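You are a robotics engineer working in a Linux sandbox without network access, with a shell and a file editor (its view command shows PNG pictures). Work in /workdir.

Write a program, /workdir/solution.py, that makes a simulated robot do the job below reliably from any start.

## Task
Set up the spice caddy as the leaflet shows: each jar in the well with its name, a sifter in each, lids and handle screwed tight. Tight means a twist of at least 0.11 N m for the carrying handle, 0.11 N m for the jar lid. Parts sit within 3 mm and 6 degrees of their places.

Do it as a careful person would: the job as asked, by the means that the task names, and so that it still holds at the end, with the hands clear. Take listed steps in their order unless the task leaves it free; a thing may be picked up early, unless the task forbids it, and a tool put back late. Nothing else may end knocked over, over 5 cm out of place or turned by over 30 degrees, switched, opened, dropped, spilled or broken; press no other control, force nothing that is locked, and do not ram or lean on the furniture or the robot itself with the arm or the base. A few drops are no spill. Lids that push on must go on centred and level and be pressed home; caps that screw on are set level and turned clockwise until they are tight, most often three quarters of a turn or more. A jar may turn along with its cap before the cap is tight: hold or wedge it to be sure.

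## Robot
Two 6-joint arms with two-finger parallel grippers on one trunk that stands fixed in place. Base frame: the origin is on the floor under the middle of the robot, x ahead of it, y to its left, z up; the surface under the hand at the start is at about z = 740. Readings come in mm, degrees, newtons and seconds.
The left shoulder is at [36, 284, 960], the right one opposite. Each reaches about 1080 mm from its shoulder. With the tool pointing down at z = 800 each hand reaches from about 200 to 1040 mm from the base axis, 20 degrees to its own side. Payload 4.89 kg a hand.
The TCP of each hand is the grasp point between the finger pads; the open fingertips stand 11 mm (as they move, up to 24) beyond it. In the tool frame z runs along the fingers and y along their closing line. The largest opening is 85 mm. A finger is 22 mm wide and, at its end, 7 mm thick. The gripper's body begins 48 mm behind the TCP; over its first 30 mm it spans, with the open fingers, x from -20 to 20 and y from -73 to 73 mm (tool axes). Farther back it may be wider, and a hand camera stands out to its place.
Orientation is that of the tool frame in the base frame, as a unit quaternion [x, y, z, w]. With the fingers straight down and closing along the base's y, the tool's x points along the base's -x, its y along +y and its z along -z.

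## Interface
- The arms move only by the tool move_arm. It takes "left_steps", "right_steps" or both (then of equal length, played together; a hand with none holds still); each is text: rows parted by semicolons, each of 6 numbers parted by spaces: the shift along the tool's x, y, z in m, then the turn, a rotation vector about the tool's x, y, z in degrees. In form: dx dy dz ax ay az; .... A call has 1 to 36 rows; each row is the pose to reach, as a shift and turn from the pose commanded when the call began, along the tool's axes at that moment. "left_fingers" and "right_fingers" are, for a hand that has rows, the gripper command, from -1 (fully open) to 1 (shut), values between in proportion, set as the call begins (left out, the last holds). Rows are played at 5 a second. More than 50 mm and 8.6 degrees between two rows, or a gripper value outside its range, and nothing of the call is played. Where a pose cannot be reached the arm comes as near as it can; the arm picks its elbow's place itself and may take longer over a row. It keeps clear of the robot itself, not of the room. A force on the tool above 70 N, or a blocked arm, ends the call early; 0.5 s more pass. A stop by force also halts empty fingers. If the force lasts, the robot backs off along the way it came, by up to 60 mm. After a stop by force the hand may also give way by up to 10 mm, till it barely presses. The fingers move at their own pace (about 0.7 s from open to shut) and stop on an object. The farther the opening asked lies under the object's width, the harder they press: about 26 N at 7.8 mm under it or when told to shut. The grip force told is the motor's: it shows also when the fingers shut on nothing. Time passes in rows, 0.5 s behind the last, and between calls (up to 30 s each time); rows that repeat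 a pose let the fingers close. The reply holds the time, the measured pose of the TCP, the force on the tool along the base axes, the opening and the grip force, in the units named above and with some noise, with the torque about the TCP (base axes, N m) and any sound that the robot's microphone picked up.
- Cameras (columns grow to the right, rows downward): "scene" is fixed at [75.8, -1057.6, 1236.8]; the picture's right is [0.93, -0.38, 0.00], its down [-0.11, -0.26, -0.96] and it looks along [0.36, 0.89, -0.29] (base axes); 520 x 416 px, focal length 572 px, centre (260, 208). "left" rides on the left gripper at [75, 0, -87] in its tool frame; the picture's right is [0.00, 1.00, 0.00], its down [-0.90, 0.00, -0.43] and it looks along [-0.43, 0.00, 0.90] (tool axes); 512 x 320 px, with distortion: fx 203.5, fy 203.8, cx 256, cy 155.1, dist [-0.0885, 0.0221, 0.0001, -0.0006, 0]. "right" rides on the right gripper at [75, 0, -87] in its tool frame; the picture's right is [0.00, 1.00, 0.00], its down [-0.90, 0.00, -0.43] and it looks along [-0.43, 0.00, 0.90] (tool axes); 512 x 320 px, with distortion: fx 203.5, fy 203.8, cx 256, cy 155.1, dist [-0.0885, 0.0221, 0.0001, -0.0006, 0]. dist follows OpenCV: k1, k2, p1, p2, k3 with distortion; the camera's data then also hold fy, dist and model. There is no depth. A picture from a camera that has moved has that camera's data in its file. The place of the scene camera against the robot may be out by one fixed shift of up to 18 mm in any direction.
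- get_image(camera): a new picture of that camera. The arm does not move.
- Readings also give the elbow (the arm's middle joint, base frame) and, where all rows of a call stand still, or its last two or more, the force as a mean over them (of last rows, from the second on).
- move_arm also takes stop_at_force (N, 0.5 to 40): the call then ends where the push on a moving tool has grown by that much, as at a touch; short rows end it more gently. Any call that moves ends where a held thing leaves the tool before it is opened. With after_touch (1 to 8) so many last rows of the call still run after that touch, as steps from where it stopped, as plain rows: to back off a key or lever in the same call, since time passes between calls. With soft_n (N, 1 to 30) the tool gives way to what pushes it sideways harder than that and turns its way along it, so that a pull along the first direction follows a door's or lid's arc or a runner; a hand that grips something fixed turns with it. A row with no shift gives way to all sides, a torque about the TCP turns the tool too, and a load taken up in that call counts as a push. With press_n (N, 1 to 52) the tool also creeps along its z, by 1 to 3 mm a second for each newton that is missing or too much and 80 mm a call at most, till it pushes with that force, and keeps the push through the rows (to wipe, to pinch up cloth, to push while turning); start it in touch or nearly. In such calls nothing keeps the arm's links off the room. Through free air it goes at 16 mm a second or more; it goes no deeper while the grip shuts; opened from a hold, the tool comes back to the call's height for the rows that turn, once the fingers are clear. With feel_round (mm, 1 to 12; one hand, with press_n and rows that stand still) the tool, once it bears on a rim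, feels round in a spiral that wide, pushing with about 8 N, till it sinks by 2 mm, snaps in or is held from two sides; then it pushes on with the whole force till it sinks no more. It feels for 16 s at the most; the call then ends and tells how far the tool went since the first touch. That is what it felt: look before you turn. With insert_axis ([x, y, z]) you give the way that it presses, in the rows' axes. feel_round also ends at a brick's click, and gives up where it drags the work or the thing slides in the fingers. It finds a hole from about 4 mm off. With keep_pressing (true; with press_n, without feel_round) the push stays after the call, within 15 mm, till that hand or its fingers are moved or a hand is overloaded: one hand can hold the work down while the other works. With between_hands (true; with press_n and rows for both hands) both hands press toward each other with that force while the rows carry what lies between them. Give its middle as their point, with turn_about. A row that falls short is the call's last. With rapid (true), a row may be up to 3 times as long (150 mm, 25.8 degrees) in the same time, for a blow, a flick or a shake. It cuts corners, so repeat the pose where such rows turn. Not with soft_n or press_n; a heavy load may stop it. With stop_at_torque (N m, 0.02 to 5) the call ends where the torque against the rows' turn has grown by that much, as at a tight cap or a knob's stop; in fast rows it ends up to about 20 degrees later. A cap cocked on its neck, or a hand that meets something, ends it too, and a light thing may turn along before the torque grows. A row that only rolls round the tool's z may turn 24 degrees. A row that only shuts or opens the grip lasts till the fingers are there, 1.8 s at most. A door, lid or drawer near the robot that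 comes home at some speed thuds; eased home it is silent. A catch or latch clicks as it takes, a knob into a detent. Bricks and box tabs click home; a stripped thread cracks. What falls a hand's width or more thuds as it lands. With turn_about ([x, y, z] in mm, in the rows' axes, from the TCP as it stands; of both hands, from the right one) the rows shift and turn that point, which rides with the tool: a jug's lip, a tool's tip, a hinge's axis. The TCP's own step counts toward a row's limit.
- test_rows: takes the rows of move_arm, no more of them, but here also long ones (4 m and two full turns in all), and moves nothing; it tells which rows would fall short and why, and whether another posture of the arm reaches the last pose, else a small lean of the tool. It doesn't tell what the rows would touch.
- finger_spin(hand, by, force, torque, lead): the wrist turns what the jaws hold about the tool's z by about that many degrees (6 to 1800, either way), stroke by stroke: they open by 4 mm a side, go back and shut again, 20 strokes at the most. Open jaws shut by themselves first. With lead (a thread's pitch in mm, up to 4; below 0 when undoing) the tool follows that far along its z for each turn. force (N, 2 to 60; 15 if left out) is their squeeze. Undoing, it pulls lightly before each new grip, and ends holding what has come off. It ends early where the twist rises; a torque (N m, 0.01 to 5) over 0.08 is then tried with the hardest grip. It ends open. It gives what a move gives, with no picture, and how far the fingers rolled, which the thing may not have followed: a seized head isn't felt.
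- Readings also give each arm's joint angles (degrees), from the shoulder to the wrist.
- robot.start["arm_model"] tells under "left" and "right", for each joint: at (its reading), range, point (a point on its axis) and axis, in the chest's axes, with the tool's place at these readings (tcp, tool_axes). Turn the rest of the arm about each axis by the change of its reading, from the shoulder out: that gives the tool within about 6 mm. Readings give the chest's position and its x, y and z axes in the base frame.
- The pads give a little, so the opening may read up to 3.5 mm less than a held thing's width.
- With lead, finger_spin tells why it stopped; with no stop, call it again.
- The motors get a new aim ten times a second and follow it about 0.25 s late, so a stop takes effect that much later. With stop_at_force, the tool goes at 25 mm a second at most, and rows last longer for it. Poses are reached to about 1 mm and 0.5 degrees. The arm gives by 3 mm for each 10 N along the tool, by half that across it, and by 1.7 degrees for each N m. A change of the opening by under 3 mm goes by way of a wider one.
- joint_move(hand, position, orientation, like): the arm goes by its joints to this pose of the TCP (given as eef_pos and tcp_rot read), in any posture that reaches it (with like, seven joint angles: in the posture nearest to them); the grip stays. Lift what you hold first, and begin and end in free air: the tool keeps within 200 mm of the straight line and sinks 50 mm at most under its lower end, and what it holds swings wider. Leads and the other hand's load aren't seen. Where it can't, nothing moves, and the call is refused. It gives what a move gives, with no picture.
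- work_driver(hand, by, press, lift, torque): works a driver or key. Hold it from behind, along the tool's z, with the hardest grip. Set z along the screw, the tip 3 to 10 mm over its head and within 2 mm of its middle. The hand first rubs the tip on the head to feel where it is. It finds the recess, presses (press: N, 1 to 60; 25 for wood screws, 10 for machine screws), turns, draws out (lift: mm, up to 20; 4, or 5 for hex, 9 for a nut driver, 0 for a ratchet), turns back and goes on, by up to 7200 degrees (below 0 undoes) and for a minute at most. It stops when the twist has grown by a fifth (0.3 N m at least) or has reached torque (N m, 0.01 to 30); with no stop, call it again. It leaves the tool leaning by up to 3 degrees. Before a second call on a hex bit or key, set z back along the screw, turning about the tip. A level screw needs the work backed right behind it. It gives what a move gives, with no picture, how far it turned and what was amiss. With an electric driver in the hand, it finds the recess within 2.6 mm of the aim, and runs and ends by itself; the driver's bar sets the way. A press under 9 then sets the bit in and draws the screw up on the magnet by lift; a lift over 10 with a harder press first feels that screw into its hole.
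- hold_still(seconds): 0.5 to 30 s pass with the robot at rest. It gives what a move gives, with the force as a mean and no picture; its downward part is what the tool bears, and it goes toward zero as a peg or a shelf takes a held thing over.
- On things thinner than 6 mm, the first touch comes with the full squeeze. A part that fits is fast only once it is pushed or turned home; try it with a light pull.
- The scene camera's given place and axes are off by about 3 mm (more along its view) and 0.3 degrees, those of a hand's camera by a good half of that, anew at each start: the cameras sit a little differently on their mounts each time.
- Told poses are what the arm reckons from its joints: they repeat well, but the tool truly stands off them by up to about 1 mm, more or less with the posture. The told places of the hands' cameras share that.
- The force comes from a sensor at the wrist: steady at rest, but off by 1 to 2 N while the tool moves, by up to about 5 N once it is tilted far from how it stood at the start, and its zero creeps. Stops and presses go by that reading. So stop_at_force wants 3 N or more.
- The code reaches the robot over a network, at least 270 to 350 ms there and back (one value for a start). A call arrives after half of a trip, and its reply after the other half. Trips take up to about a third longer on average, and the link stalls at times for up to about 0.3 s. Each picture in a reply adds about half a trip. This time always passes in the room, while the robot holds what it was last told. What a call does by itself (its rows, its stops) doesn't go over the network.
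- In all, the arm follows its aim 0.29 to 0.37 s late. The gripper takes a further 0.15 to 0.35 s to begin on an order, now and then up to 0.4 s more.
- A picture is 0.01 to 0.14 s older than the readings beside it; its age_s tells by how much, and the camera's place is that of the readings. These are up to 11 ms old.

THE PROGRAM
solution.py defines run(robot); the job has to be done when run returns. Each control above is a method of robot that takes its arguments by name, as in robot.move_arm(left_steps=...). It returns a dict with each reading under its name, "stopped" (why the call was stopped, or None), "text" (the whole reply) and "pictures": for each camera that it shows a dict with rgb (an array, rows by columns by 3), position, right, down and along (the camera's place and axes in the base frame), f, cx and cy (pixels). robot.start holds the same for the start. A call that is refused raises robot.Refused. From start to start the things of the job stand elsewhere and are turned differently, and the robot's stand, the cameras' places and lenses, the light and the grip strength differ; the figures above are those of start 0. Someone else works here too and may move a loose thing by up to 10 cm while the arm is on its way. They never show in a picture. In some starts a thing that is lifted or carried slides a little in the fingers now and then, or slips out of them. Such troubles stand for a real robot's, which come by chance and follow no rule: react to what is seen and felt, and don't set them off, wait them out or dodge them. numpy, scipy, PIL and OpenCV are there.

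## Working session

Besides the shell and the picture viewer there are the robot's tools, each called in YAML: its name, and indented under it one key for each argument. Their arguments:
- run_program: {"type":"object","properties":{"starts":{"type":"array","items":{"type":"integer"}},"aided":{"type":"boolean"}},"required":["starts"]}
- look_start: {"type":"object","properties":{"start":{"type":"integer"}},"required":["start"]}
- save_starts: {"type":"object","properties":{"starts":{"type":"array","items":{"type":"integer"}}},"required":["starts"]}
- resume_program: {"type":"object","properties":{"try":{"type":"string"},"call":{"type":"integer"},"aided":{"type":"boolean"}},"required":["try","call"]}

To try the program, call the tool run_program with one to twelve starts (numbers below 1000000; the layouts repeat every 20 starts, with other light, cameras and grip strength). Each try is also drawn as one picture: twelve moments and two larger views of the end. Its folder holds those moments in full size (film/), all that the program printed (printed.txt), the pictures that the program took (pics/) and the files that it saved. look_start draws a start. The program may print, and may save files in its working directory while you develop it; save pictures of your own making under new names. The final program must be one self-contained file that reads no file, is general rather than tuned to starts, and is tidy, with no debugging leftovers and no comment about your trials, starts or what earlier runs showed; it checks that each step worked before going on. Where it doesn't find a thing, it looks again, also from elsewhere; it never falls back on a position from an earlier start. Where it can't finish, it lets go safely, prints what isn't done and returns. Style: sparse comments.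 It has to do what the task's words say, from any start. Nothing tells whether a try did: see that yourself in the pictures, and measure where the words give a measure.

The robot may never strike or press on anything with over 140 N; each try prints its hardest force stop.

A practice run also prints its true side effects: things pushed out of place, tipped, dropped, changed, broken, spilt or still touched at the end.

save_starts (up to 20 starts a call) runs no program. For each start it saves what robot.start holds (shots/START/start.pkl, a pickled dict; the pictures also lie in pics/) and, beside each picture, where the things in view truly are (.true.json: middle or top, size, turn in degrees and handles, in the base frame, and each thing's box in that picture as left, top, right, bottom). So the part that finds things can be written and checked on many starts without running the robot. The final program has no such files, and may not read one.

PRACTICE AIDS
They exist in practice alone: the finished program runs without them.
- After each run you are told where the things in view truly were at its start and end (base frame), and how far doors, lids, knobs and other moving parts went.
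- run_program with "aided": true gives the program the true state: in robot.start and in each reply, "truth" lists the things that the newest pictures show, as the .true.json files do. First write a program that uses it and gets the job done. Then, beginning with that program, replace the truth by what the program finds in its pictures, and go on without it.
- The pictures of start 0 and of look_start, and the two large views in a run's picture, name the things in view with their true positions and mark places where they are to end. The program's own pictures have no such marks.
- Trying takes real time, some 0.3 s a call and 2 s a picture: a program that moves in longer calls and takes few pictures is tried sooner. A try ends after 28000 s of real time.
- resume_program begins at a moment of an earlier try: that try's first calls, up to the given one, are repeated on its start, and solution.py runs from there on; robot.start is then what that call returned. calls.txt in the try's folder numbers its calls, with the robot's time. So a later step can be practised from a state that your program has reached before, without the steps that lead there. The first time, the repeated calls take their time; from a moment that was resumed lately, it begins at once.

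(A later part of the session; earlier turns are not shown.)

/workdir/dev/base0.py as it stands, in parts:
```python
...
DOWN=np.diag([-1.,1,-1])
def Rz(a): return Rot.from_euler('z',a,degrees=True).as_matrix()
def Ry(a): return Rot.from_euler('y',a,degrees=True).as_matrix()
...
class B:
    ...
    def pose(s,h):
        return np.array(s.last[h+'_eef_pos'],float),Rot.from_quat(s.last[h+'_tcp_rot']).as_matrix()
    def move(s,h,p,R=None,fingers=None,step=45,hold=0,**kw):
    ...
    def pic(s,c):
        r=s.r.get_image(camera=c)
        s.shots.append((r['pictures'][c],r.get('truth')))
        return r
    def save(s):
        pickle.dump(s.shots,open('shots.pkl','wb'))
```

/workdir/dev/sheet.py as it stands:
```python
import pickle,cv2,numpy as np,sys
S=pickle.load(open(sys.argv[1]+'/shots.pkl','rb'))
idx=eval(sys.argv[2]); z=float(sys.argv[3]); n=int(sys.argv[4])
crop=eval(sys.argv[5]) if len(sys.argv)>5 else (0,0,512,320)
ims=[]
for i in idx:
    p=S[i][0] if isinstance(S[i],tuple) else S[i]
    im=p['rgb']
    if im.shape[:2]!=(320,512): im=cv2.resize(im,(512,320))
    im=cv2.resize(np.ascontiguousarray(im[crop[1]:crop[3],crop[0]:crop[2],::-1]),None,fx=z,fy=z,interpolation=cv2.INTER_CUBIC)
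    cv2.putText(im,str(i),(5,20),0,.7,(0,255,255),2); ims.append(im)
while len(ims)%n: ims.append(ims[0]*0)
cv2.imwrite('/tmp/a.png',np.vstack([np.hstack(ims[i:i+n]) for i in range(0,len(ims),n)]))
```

View /tmp/a.png

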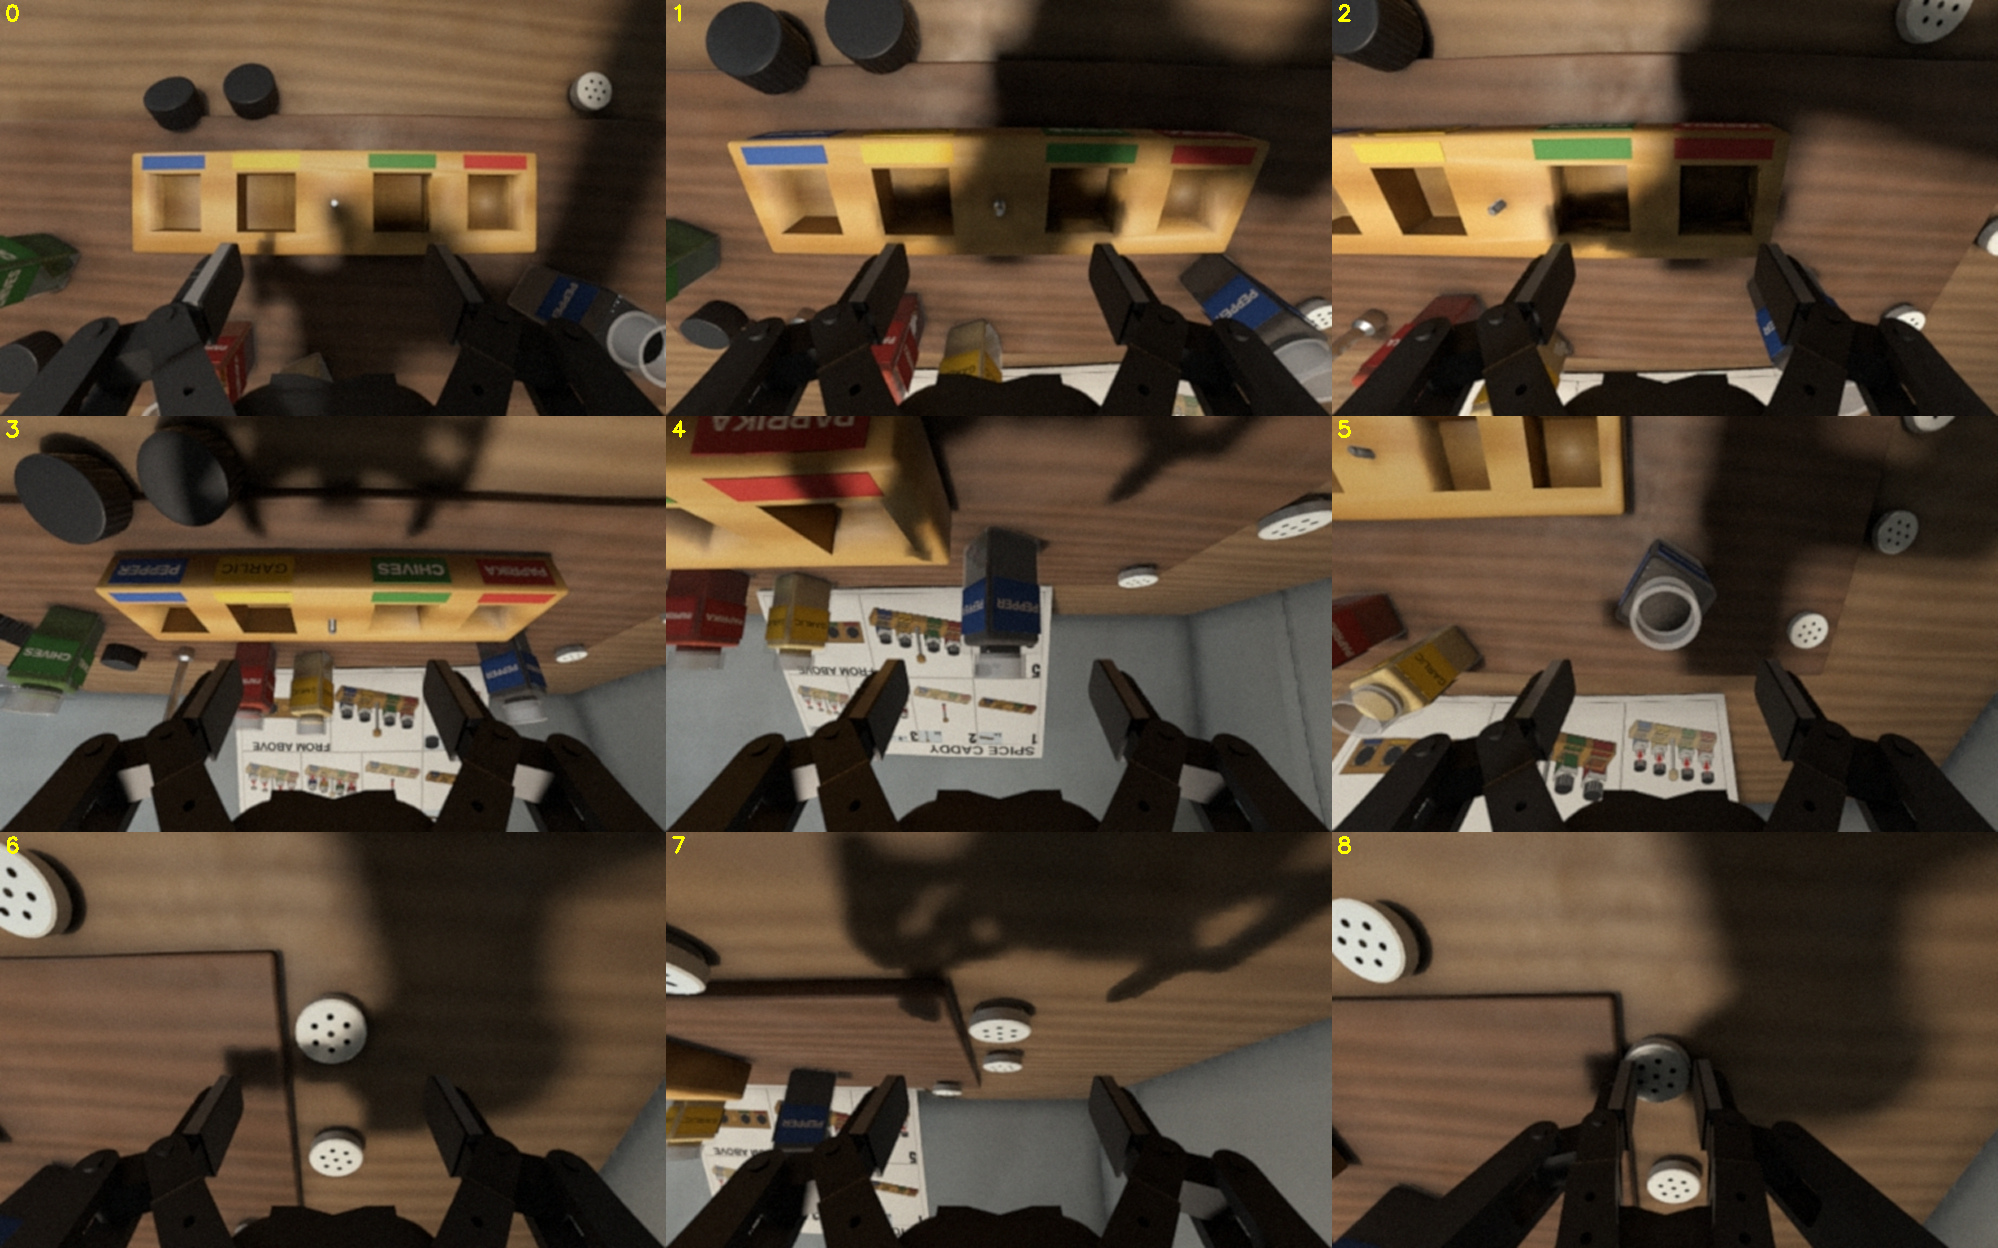

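```bash
cd /workdir; python3 dev/sheet.py runs/005_start0 "range(10,19)" 1.3 3
```

```text
(no output)
```

View /tmp/a.png

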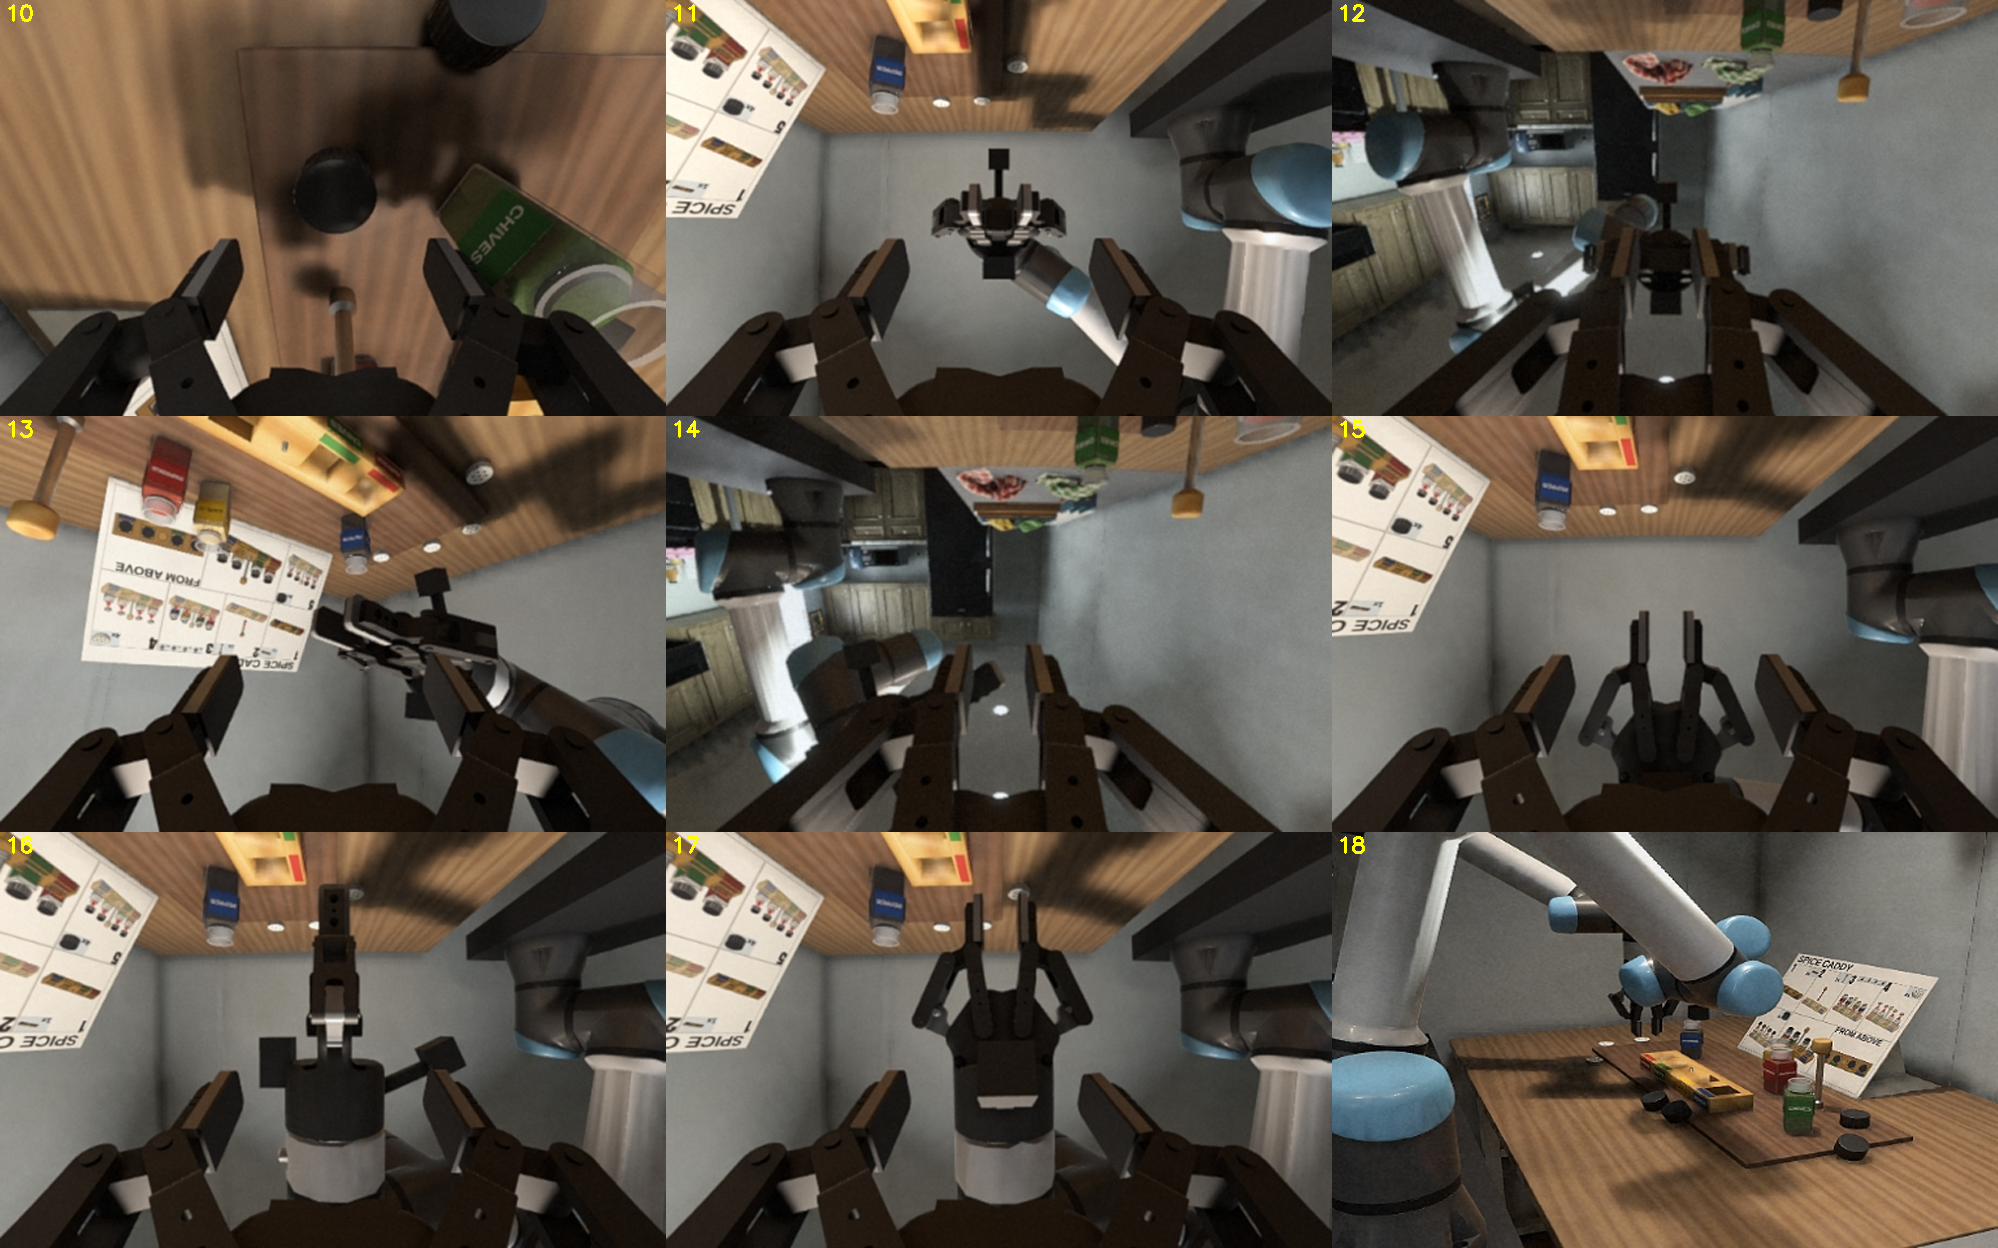

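```bash
cd /workdir; cat > dev/cam0.py <<'E'
import numpy as np,cv2,pickle
def proj(p,X):
    X=np.asarray(X,float)-p['position']
    z=X@p['along'];x=X@p['right']/z;y=X@p['down']/z
    if p.get('dist') is not None:
        k1,k2,p1,p2,k3=p['dist'];r=x*x+y*y;g=1+k1*r+k2*r*r
        x,y=x*g+2*p1*x*y+p2*(r+2*x*x),y*g+p1*(r+2*y*y)+2*p2*x*y
    return np.stack([p['f']*x+p['cx']-.5,p.get('fy',p['f'])*y+p['cy']-.5],-1)
def rect(p,o,u,v,ur,vr,s,gam=0.7,grid=10):
    a=np.arange(ur[0],ur[1],1/s);b=np.arange(vr[1],vr[0],-1/s)
    X=np.array(o,float)+a[None,:,None]*np.array(u)+b[:,None,None]*np.array(v)
    m=proj(p,X).astype(np.float32)
    im=cv2.remap(np.ascontiguousarray(p['rgb'][...,::-1]),m[...,0],m[...,1],cv2.INTER_CUBIC)
    im=(255*(im/255)**gam).astype(np.uint8); g=im.copy()
    for t in range(int(np.ceil(ur[0]/grid))*grid,int(ur[1]),grid):
        x=int(round((t-ur[0])*s));cv2.line(g,(x,0),(x,im.shape[0]),(255,255,0),1);cv2.putText(im,str(t),(x+1,10),0,.33,(0,255,255),1)
    for t in range(int(np.ceil(vr[0]/grid))*grid,int(vr[1]),grid):
        y=int(round((vr[1]-t)*s));cv2.line(g,(0,y),(im.shape[1],y),(255,255,0),1);cv2.putText(im,str(t),(0,y-1),0,.33,(0,255,255),1)
    return cv2.addWeighted(im,.8,g,.2,0)
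E
cat > /tmp/a.py <<'E'
import sys;sys.path.insert(0,'/workdir/dev')
from cam0 import *
S=[s[0] for s in pickle.load(open('runs/005_start0/shots.pkl','rb'))]
a=rect(S[0],[575,75,787],[0,1,0],[-1,0,0],(-175,175),(-50,50),5,1)
b=rect(S[3],[535,75,752],[0,1,0],[0,0,1],(-175,175),(-10,60),5)
c=rect(S[16],[500,100,900],[-1,0,0],[0,0,1],(-100,120),(-30,170),4)
d=rect(S[17],[500,100,900],[-1,0,0],[0,0,1],(-100,117.5),(-30,170),4)
cv2.imwrite('/tmp/a.png',np.vstack([a,b,np.hstack([c,d])]))
E
python3 /tmp/a.py
```

```text
(no output)
```

View /tmp/a.png

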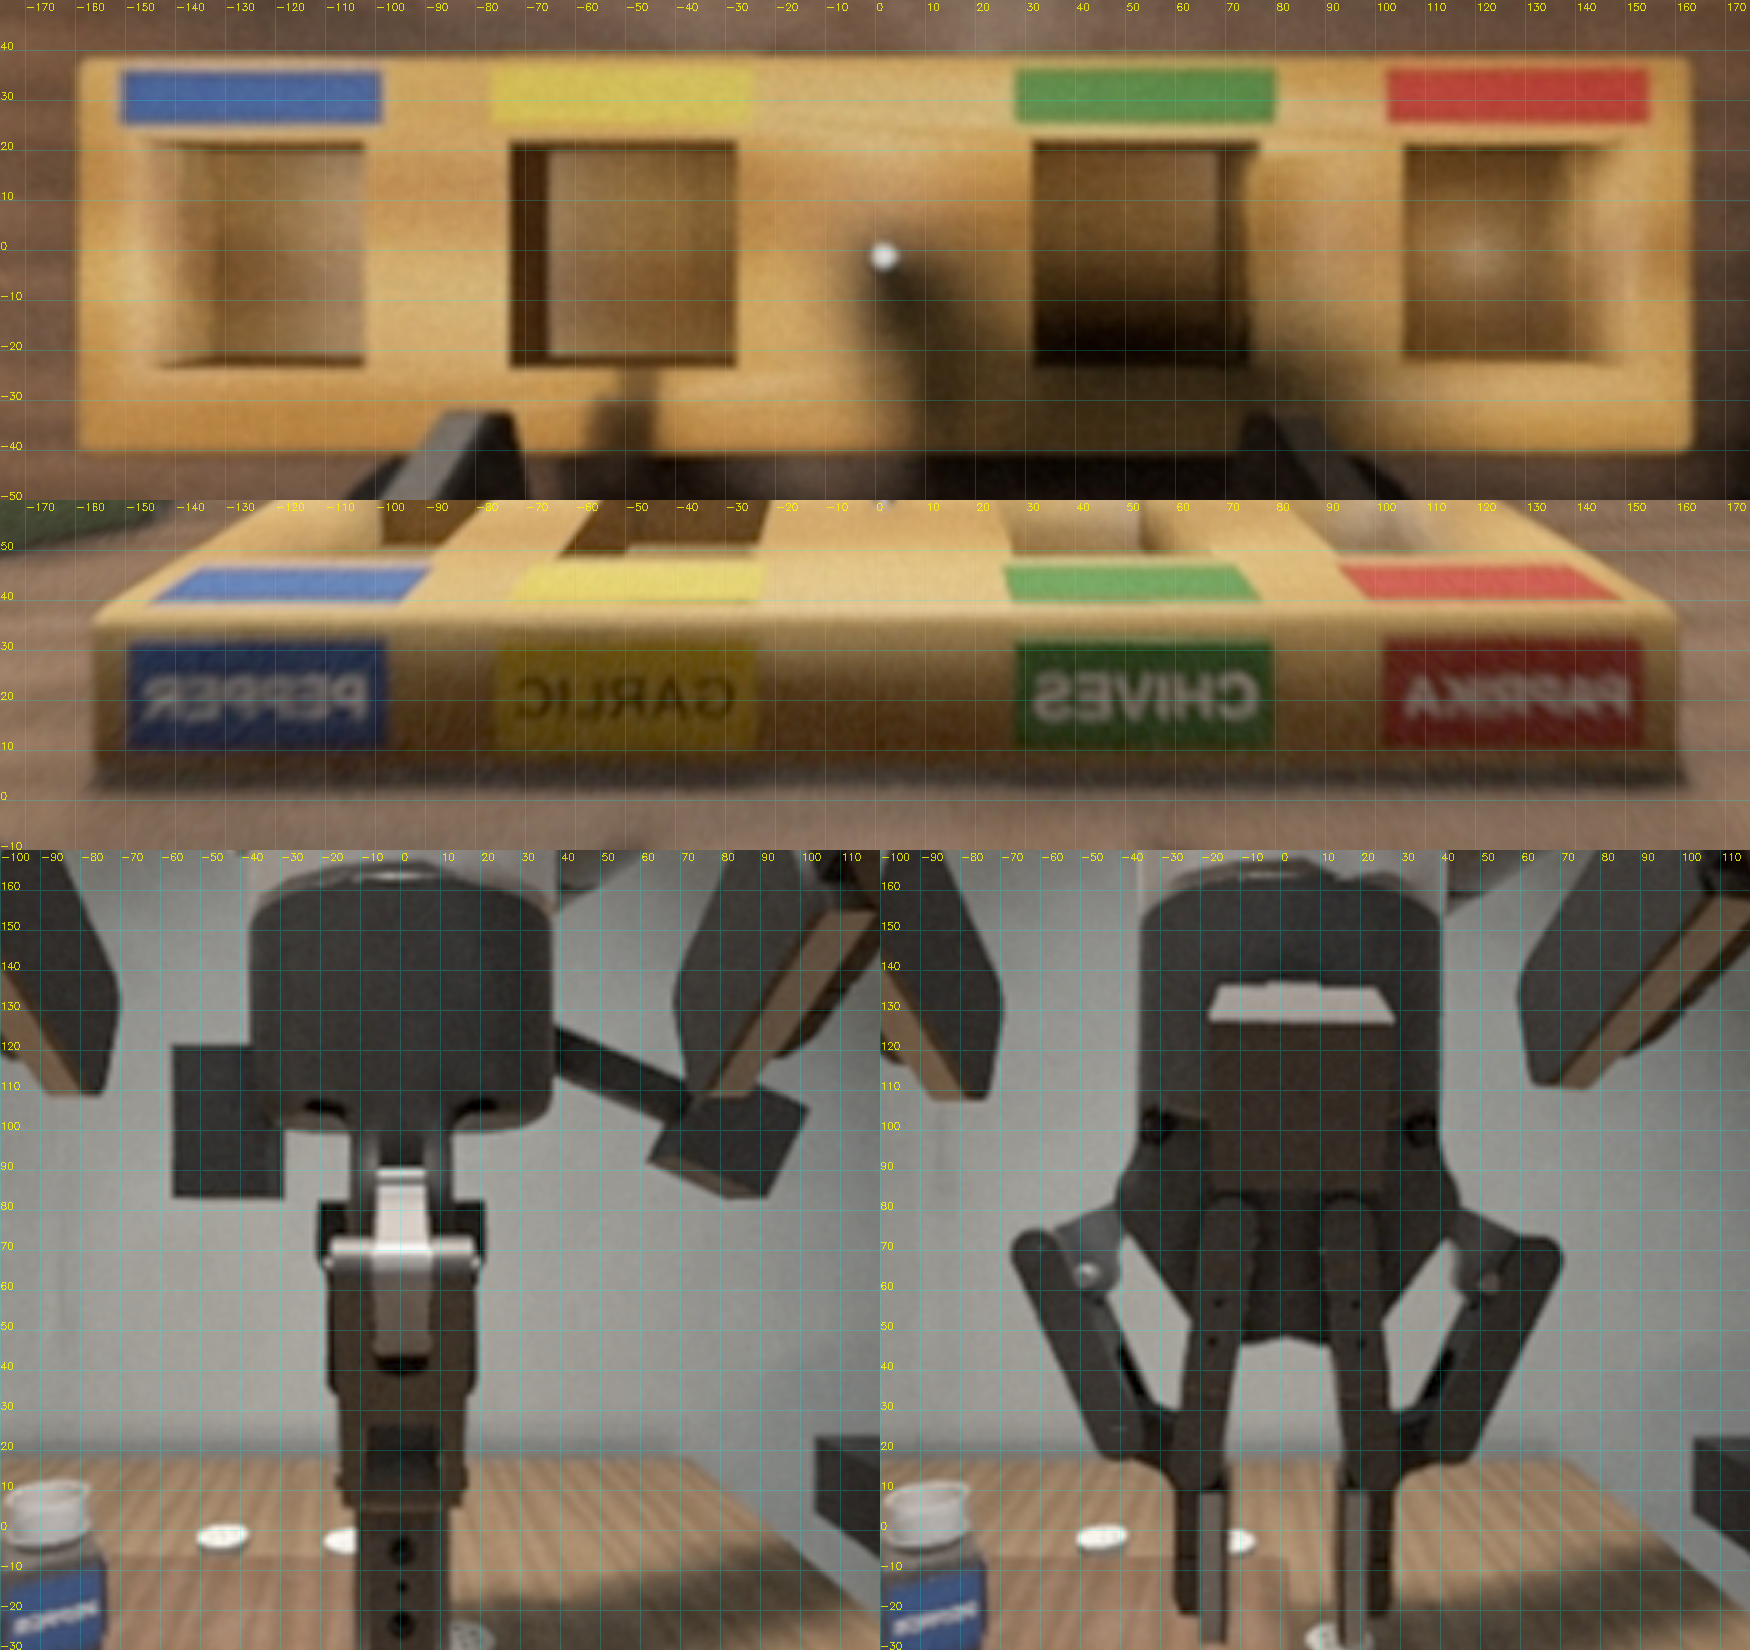

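```bash
cd /workdir; cat >> dev/base0.py <<'E'
CAM=np.array([75,0,-87.]); AL=np.array([-0.4287,0,0.9035])
def view(b,h,t,dist,R):
    b.move(h,np.array(t)-R@(CAM+AL*dist),R,hold=1)
    b.pic(h)
KN=('clock','chest','left_','right_')
def P(r,h,tag=''):
    R=Rot.from_quat(r[h+'_tcp_rot']).as_matrix()@DOWN
    print(tag,r['clock'],r['stopped'],r[h+'_eef_pos'],np.round(Rot.from_matrix(R).as_euler('xyz',degrees=True),1),r[h+'_wrist_force'],r[h+'_wrist_torque'],r[h+'_grip_width'],r[h+'_grasp_force'],[l for l in r['text'].split('\n') if not l.startswith(KN) and 'joints allow' not in l])
    return r
def T(r,n): print('   ',[(x['name'],x['centre'],x['yaw'],x['tilt']) for x in r['truth'] if any(k in x['name'] for k in n.split('|')) and 'leaf' not in x['name']])
def W(w): return 1-2*w/85
E
cat dev/base0.py > solution.py; cat >> solution.py <<'E'
def run(robot):
    b=B(robot);h='right'
    P(b.move(h,[717,-117,960],DOWN,fingers=W(50)),h)
    b.last=P(robot.hold_still(seconds=.5),h)
    b.pic(h)
    P(b.move(h,[717,-117,897],DOWN,step=20),h)
    P(b.move(h,[717,-117,897],DOWN,fingers=1),h);T(b.last,'handle')
    P(b.move(h,[717,-117,927],DOWN,step=10),h);T(b.last,'handle')
    P(b.move(h,[717,-117,1030],DOWN),h);T(b.last,'handle')
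    P(b.move(h,[575,75,1030],DOWN),h);T(b.last,'handle')
    P(b.move(h,[575,75,955],DOWN),h);T(b.last,'handle')
    P(b.move(h,[575,75,955],DOWN),h);T(b.last,'handle')
    b.pic(h)
    b.save()
E
sed -i "s/    b=B(robot);h='right'/    b=B(robot);h='right'\n    b.move('left',[500,400,1050],DOWN)/" solution.py
cat >> solution.py <<'E'
    P(b.move(h,[575,75,925],DOWN,step=3,stop_at_force=4),h);T(b.last,'handle|caddy')
    b.pic(h)
    for i in range(16):
        b.last=P(robot.finger_spin(hand=h,by=90 if i else 30,force=15,torque=0.15,lead=1.0),h,'spin');T(b.last,'handle|caddy')
    b.pic(h);b.pic('scene')
    P(b.move(h,[575,75,1030],DOWN),h);T(b.last,'handle')
    b.save()
E
```

```text
(no output)
```

run_program:
  starts: [0]
  aided: true

```text
start 0: the program ran to its end; ended at 300 s after 33 calls; force stops 0; side effects: none; picture: runs/006_start0/film.png
truly, at the start (base frame, mm): spice caddy middle [575.0, 75.0, 775.0], turned -90.0 degrees; paprika jar middle [703.0, -18.0, 802.0], turned -177.0 degrees; sifter insert middle [534.0, 460.0, 747.0], turned -118.0 degrees; chives jar middle [630.0, -195.0, 802.0], turned 62.0 degrees; sifter insert middle [625.0, 463.0, 747.0], turned 75.0 degrees; garlic jar middle [740.0, 50.0, 802.0], turned 24.0 degrees; sifter insert middle [468.0, 325.0, 747.0], turned 82.0 degrees; pepper jar middle [661.0, 265.0, 802.0], turned 59.0 degrees; sifter insert middle [714.0, 398.0, 759.0], turned -11.0 degrees; carrying handle middle [717.0, -117.0, 827.0], turned -3.0 degrees; jar lid middle [477.0, 3.0, 758.0], turned -168.0 degrees; jar lid middle [723.0, -210.0, 764.0], turned -110.0 degrees; jar lid middle [653.0, -300.0, 759.0], turned 31.0 degrees; jar lid middle [486.0, -67.0, 761.0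], turned -16.0 degrees; short walnut board middle [635.0, 75.0, 752.0], turned -90.0 degrees; spice caddy leaflet middle [907.0, 126.0, 873.0], turned -88.0 degrees
truly, at the end (base frame, mm): spice caddy middle [576.0, 75.0, 775.0], turned -91.0 degrees; paprika jar middle [703.0, -18.0, 802.0], turned -177.0 degrees; sifter insert middle [534.0, 460.0, 747.0], turned -118.0 degrees; chives jar middle [630.0, -195.0, 802.0], turned 62.0 degrees; sifter insert middle [625.0, 463.0, 747.0], turned 75.0 degrees; garlic jar middle [740.0, 50.0, 802.0], turned 24.0 degrees; sifter insert middle [468.0, 325.0, 747.0], turned 82.0 degrees; pepper jar middle [661.0, 265.0, 802.0], turned 59.0 degrees; sifter insert middle [714.0, 398.0, 759.0], turned -11.0 degrees; carrying handle middle [576.0, 75.0, 863.0], turned -1.0 degrees; jar lid middle [477.0, 3.0, 758.0], turned -168.0 degrees; jar lid middle [723.0, -210.0, 764.0], turned -110.0 degrees; jar lid middle [653.0, -300.0, 759.0], turned 31.0 degrees; jar lid middle [486.0, -67.0, 761.0], turned -16.0 degrees; short walnut board middle [635.0, 75.0, 752.0], turned -90.0 degrees; spice caddy leaflet middle [907.0, 126.0, 873.0], turned -88.0 degrees
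0.0] 47.6 0.0 ['fingers rolled: 90.0', 'strokes: 2']
    [('spice caddy', [575.0, 75.0, 775.0], -90.0, 0), ('carrying handle', [575.0, 75.0, 864.0], -33.0, 0)]
spin 192.6 None [574.8, 75.5, 936.3] [   0.     0.3 -119.3] [0.2, 0.1, -0.5] [0.01, 0.04, 0.02] 47.6 0.0 ['fingers rolled: 90.0', 'strokes: 2']
    [('spice caddy', [575.0, 75.0, 775.0], -90.0, 0), ('carrying handle', [575.0, 75.0, 864.0], -123.0, 0)]
spin 216.5 None [574.7, 75.6, 936.2] [  0.4   0.1 -89.4] [0.3, 0.2, -0.1] [-0.01, 0.05, 0.01] 47.6 0.1 ['fingers rolled: 90.0', 'strokes: 2']
    [('spice caddy', [575.0, 75.0, 775.0], -90.0, 0), ('carrying handle', [575.0, 75.0, 864.0], 147.0, 0)]
spin 231.7 None [574.6, 75.6, 936.0] [   0.4    0.4 -119.2] [0.4, -0.1, -0.7] [0.04, 0.07, 0.01] 47.6 0.1 ['fingers rolled: 90.0', 'strokes: 2']
    [('spice caddy', [575.0, 75.0, 775.0], -90.0, 0), ('carrying handle', [575.0, 75.0, 863.0], 57.0, 0)]
spin 254.6 the twist at the wrist rose to the torque asked for [574.3, 75.7, 936.1] [  1.    0.3 -54.3] [0.5, 0.0, -0.4] [0.03, 0.1, 0.01] 47.6 0.1 ['fingers rolled: 38.0', 'strokes: 2', 'stopped: the twist at the wrist rose to the torque asked for']
    [('spice caddy', [575.0, 75.0, 775.0], -90.0, 0), ('carrying handle', [575.0, 75.0, 863.0], 2.0, 0)]
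spin 268.7 the twist at the wrist rose to the torque asked for [574.3, 76.0, 935.3] [  0.8   0.2 -64.4] [0.6, 0.0, -0.7] [0.01, 0.09, 0.0] 47.2 0.1 ['fingers rolled: 0.0', 'strokes: 2', 'stopped: the twist at the wrist rose to the torque asked for']
    [('spice caddy', [575.0, 75.0, 775.0], -90.0, 0), ('carrying handle', [575.0, 75.0, 863.0], -1.0, 0)]
spin 282.6 the twist at the wrist rose to the torque asked for [574.4, 76.2, 935.4] [  0.8   0.2 -65.8] [0.2, -0.1, -0.8] [0.03, 0.03, 0.0] 47.2 0.1 ['fingers rolled: 0.0', 'strokes: 2', 'stopped: the twist at the wrist rose to the torque asked for']
    [('spice caddy', [576.0, 75.0, 775.0], -91.0, 0), ('carrying handle', [576.0, 75.0, 863.0], -1.0, 0)]
spin 295.6 the twist at the wrist rose to the torque asked for [574.4, 76.4, 935.4] [  0.8   0.3 -68.2] [-0.2, 0.2, -0.5] [-0.01, -0.02, 0.0] 47.6 0.3 ['fingers rolled: 0.0', 'strokes: 2', 'stopped: the twist at the wrist rose to the torque asked for']
    [('spice caddy', [576.0, 75.0, 775.0], -91.0, 0), ('carrying handle', [576.0, 75.0, 863.0], -1.0, 0)]
 299.5 None [575.2, 74.8, 1030.4] [ 0.  -0.1 -0.2] [-0.2, 0.2, -0.6] [-0.02, -0.02, -0.01] 47.6 0.1 []
    [('carrying handle', [576.0, 75.0, 863.0], -1.0, 0)]
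```

```bash
cd /workdir; head -44 runs/006_start0/printed.txt | cut -c1-260; python3 dev/sheet.py runs/006_start0 "range(0,4)" 1.8 2
```

```text
 4.3 None [717.4, -117.2, 959.9] [-0.1  0.2 -0. ] [0.5, -0.2, 0.6] [0.05, 0.08, 0.02] 50.4 0.0 []
 5.7 None [717.3, -117.3, 959.9] [0.  0.1 0. ] [0.4, -0.1, 0.6] [0.02, 0.06, 0.01] 50.4 0.1 []
 8.0 None [717.4, -117.0, 897.2] [0.  0.1 0. ] [0.3, -0.2, 0.7] [0.03, 0.07, 0.02] 50.0 0.0 []
 9.9 None [716.9, -117.0, 897.3] [-0.2 -0.3  0. ] [0.3, -0.3, 0.8] [0.08, 0.06, 0.01] 31.6 25.7 []
    [('carrying handle', [717.0, -117.0, 827.0], -3.0, 0)]
 11.5 None [716.9, -117.0, 926.5] [0.  0.1 0. ] [0.3, -0.5, -0.4] [0.09, 0.08, 0.0] 31.6 25.8 []
    [('carrying handle', [717.0, -117.0, 856.0], -3.0, 1)]
 13.1 None [716.7, -117.3, 1029.7] [0.  0.2 0. ] [-0.1, -0.4, -0.3] [0.08, 0.0, -0.02] 31.6 26.0 []
    [('carrying handle', [716.0, -117.0, 960.0], -3.0, 1)]
 15.4 None [575.5, 74.8, 1030.7] [ 0.3 -0.2 -0.1] [0.1, 0.0, -0.2] [0.02, 0.03, 0.0] 31.6 25.8 []
    [('carrying handle', [576.0, 76.0, 961.0], -3.0, 1)]
 16.8 None [574.6, 74.7, 954.7] [ 0.   0.  -0.1] [0.4, 0.2, -0.1] [-0.02, 0.09, 0.0] 31.6 26.1 []
    [('carrying handle', [575.0, 75.0, 884.0], -3.0, 1)]
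 18.0 None [575.4, 75.7, 955.3] [-0.1 -0.  -0.1] [0.1, -0.1, -0.4] [0.02, 0.04, 0.01] 31.6 26.2 []
    [('carrying handle', [575.0, 75.0, 885.0], -3.0, 1)]
 21.2 stopped in row 9 (right hand): the force on the tool changed by as much as was asked; the commanded pose now lies on the row's line, as far along as the tool got [575.3, 75.6, 936.3] [-0.1 -0.  -0.1] [0.1, 0.9, 0.5] [-0.08, -0.01, 0.01] 31.6 25.7 ["stopp
    [('spice caddy', [575.0, 75.0, 775.0], -90.0, 0), ('carrying handle', [575.0, 75.0, 866.0], -3.0, 0)]
spin 27.9 None [575.2, 75.5, 936.2] [ -0.1  -0.  -29.8] [0.1, -0.3, 0.2] [0.06, 0.04, 0.0] 47.2 0.1 ['fingers rolled: 30.0', 'strokes: 1']
    [('spice caddy', [575.0, 75.0, 775.0], -90.0, 0), ('carrying handle', [575.0, 75.0, 866.0], -33.0, 0)]
spin 36.7 None [575.0, 75.4, 936.1] [-2.000e-01 -1.000e-01 -1.199e+02] [0.4, -0.2, 0.5] [0.04, 0.06, 0.0] 47.2 0.0 ['fingers rolled: 90.0', 'strokes: 2']
    [('spice caddy', [575.0, 75.0, 775.0], -90.0, 0), ('carrying handle', [575.0, 75.0, 866.0], -123.0, 0)]
spin 60.2 None [575.0, 75.4, 936.2] [ -0.2  -0.1 -89.9] [0.5, 0.1, 0.6] [0.0, 0.09, 0.0] 47.2 0.1 ['fingers rolled: 90.0', 'strokes: 2']
    [('spice caddy', [575.0, 75.0, 775.0], -90.0, 0), ('carrying handle', [575.0, 75.0, 866.0], 147.0, 0)]
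spin 75.8 None [575.0, 75.4, 936.2] [  -0.3   -0.2 -119.3] [0.0, -0.2, 0.0] [0.05, 0.01, 0.02] 47.2 0.1 ['fingers rolled: 90.0', 'strokes: 2']
    [('spice caddy', [575.0, 75.0, 775.0], -90.0, 0), ('carrying handle', [575.0, 75.0, 865.0], 58.0, 0)]
spin 99.5 None [575.1, 75.4, 936.5] [ -0.4  -0.1 -89.4] [-0.2, 0.1, -0.1] [-0.01, 0.0, 0.01] 47.2 0.1 ['fingers rolled: 90.0', 'strokes: 2']
    [('spice caddy', [575.0, 75.0, 775.0], -90.0, 0), ('carrying handle', [575.0, 75.0, 865.0], -32.0, 0)]
spin 114.9 None [574.9, 75.3, 936.5] [  -0.4   -0.2 -119.4] [-0.2, -0.1, -0.4] [0.04, 0.0, 0.02] 47.2 0.2 ['fingers rolled: 90.0', 'strokes: 2']
    [('spice caddy', [575.0, 75.0, 775.0], -90.0, 0), ('carrying handle', [575.0, 75.0, 865.0], -123.0, 0)]
spin 138.5 None [574.8, 75.5, 936.9] [  0.    0.3 -89.2] [0.1, -0.5, -0.3] [0.08, 0.04, 0.02] 46.4 0.0 ['fingers rolled: 90.0', 'strokes: 2']
    [('spice caddy', [575.0, 75.0, 775.0], -90.0, 0), ('carrying handle', [575.0, 75.0, 865.0], 147.0, 0)]
spin 154.0 None [574.9, 75.6, 936.8] [-1.000e-01  3.000e-01 -1.191e+02] [0.2, 0.3, -0.1] [-0.01, 0.03, 0.03] 47.6 0.1 ['fingers rolled: 90.0', 'strokes: 2']
    [('spice caddy', [575.0, 75.0, 775.0], -90.0, 0), ('carrying handle', [575.0, 75.0, 864.0], 57.0, 0)]
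spin 177.3 None [575.0, 75.7, 936.7] [ -0.2   0.2 -89.4] [0.5, 0.2, -0.4] [0.0, 0.09, 0.0] 47.6 0.0 ['fingers rolled: 90.0', 'strokes: 2']
    [('spice caddy', [575.0, 75.0, 775.0], -90.0, 0), ('carrying handle', [575.0, 75.0, 864.0], -33.0, 0)]
spin 192.6 None [574.8, 75.5, 936.3] [   0.     0.3 -119.3] [0.2, 0.1, -0.5] [0.01, 0.04, 0.02] 47.6 0.0 ['fingers rolled: 90.0', 'strokes: 2']
    [('spice caddy', [575.0, 75.0, 775.0], -90.0, 0), ('carrying handle', [575.0, 75.0, 864.0], -123.0, 0)]
spin 216.5 None [574.7, 75.6, 936.2] [  0.4   0.1 -89.4] [0.3, 0.2, -0.1] [-0.01, 0.05, 0.01] 47.6 0.1 ['fingers rolled: 90.0', 'strokes: 2']
    [('spice caddy', [575.0, 75.0, 775.0], -90.0, 0), ('carrying handle', [575.0, 75.0, 864.0], 147.0, 0)]
spin 231.7 None [574.6, 75.6, 936.0] [   0.4    0.4 -119.2] [0.4, -0.1, -0.7] [0.04, 0.07, 0.01] 47.6 0.1 ['fingers rolled: 90.0', 'strokes: 2']
    [('spice caddy', [575.0, 75.0, 775.0], -90.0, 0), ('carrying handle', [575.0, 75.0, 863.0], 57.0, 0)]
spin 254.6 the twist at the wrist rose to the torque asked for [574.3, 75.7, 936.1] [  1.    0.3 -54.3] [0.5, 0.0, -0.4] [0.03, 0.1, 0.01] 47.6 0.1 ['fingers rolled: 38.0', 'strokes: 2', 'stopped: the twist at the wrist rose to the torque asked for']
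    [('spice caddy', [575.0, 75.0, 775.0], -90.0, 0), ('carrying handle', [575.0, 75.0, 863.0], 2.0, 0)]
spin 268.7 the twist at the wrist rose to the torque asked for [574.3, 76.0, 935.3] [  0.8   0.2 -64.4] [0.6, 0.0, -0.7] [0.01, 0.09, 0.0] 47.2 0.1 ['fingers rolled: 0.0', 'strokes: 2', 'stopped: the twist at the wrist rose to the torque asked for']
```

View /tmp/a.png

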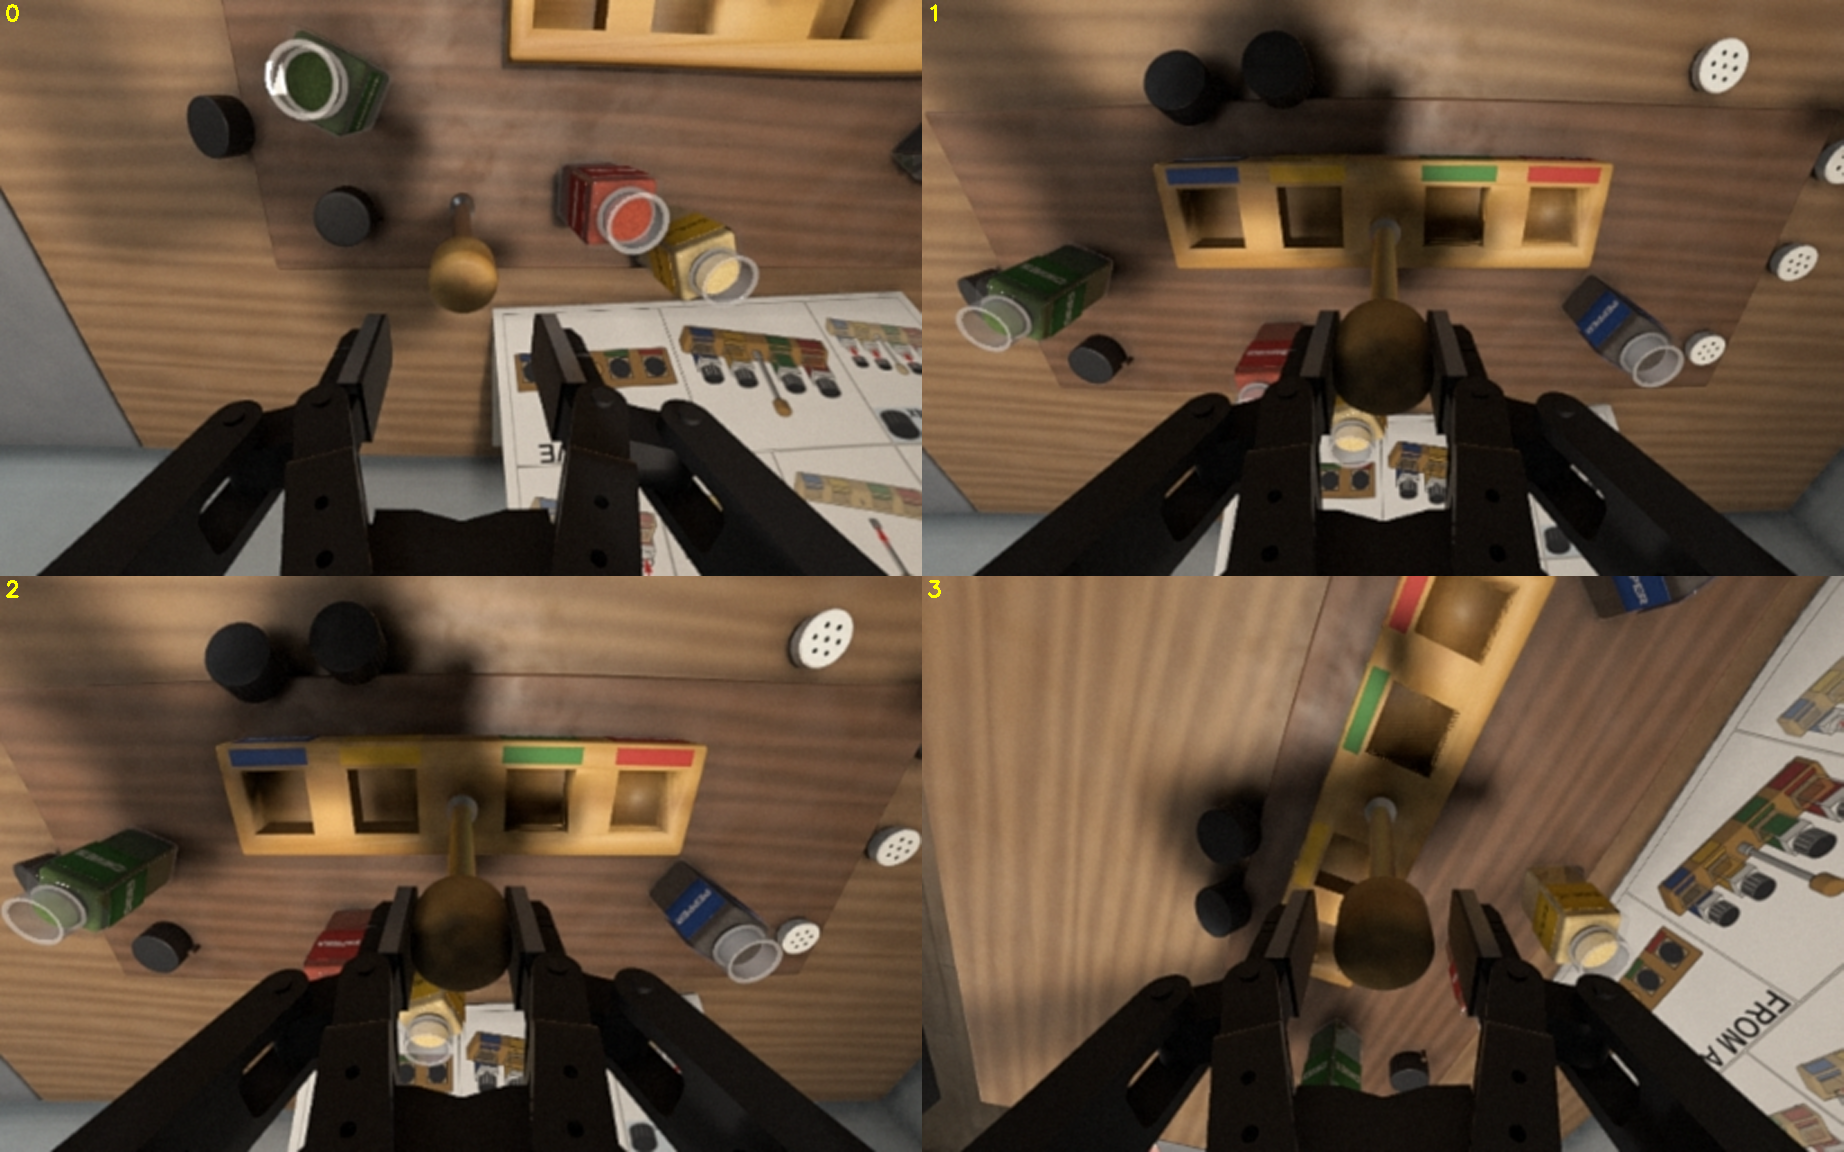

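```bash
cd /workdir; cat dev/base0.py > solution.py; cat >> solution.py <<'E'
def side(b,t,d=150,tilt=-64.6):
    view(b,'right',t,d,Rz(90)@Ry(tilt)@DOWN)
def run(robot):
    t0=time.time()
    b=B(robot);h='left'
    b.move('right',[450,-200,1030],DOWN,fingers=-1)
    R=Rz(59-90)@DOWN
    P(b.move(h,[661,265,950],R,fingers=W(64)),h)
    for i in range(3): b.last=P(robot.hold_still(seconds=.5),h)
    b.pic(h)
    P(b.move(h,[661,265,842],R,step=20),h)
    for i in range(2): b.last=P(robot.hold_still(seconds=.5),h)
    P(b.move(h,[661,265,842],R,fingers=1),h);T(b.last,'pepper')
    P(b.move(h,[661,265,1000],R),h);T(b.last,'pepper')
    b.pic(h)
    b.move(h,[450,150,1030],Rz(0)@DOWN)
    side(b,[450,150,1005],140)
    b.move(h,[450,150,1030],Rz(-90)@DOWN,hold=1)
    b.pic('right')
    b.move(h,[450,150,1090],Rz(-90)@Ry(-30)@DOWN,hold=1)
    b.pic('right')
    b.move(h,[661,265,1000],R)
    P(b.move(h,[661,265,842.5],R,step=25),h)
    b.move(h,[661,265,842.5],R,fingers=W(64))
    b.move(h,[661,265,950],R)
    print(time.time()-t0)
    b.move(h,[714,398,900],DOWN,fingers=W(48))
    P(b.move(h,[714,398,779],DOWN,step=25),h)
    P(b.move(h,[714,398,779],DOWN,fingers=1),h);T(b.last,'sifter')
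    b.pic(h)
    P(b.move(h,[714,398,1000],DOWN),h);T(b.last,'sifter')
    b.pic(h)
    b.move(h,[450,135,1030],Rz(-90)@DOWN,hold=1)
    b.pic('right')
    b.move(h,[450,150,1020],Rz(-90)@Ry(-50)@DOWN,hold=1)
    b.pic('right')
    b.move(h,[714,398,1000],DOWN)
    P(b.move(h,[714,398,779.5],DOWN,step=25),h)
    b.move(h,[714,398,779.5],DOWN,fingers=W(48))
    b.move(h,[714,398,1000],DOWN)
    view(b,'left',[450,-50,1005],130,Rz(-90)@Ry(-64.6)@DOWN)
    b.move(h,b.pose(h)[0],fingers=-1)
    h='right'
    b.move(h,[500,-200,1030],DOWN)
    R=Rz(90)@DOWN
    b.move(h,[723,-210,950],R,fingers=W(56))
    P(b.move(h,[723,-210,782],R,step=25),h)
    P(b.move(h,[723,-210,782],R,fingers=1),h);T(b.last,'lid')
    b.move(h,[723,-210,1000],R)
    b.pic(h)
    b.move(h,[450,-50,1020],R,hold=1)
    b.pic('left')
    b.move(h,[450,-70,1020],Rz(90)@Ry(-50)@DOWN,hold=1)
    b.pic('left')
    print(time.time()-t0,b.last['clock'])
    b.save()
E
```

```text
(no output)
```

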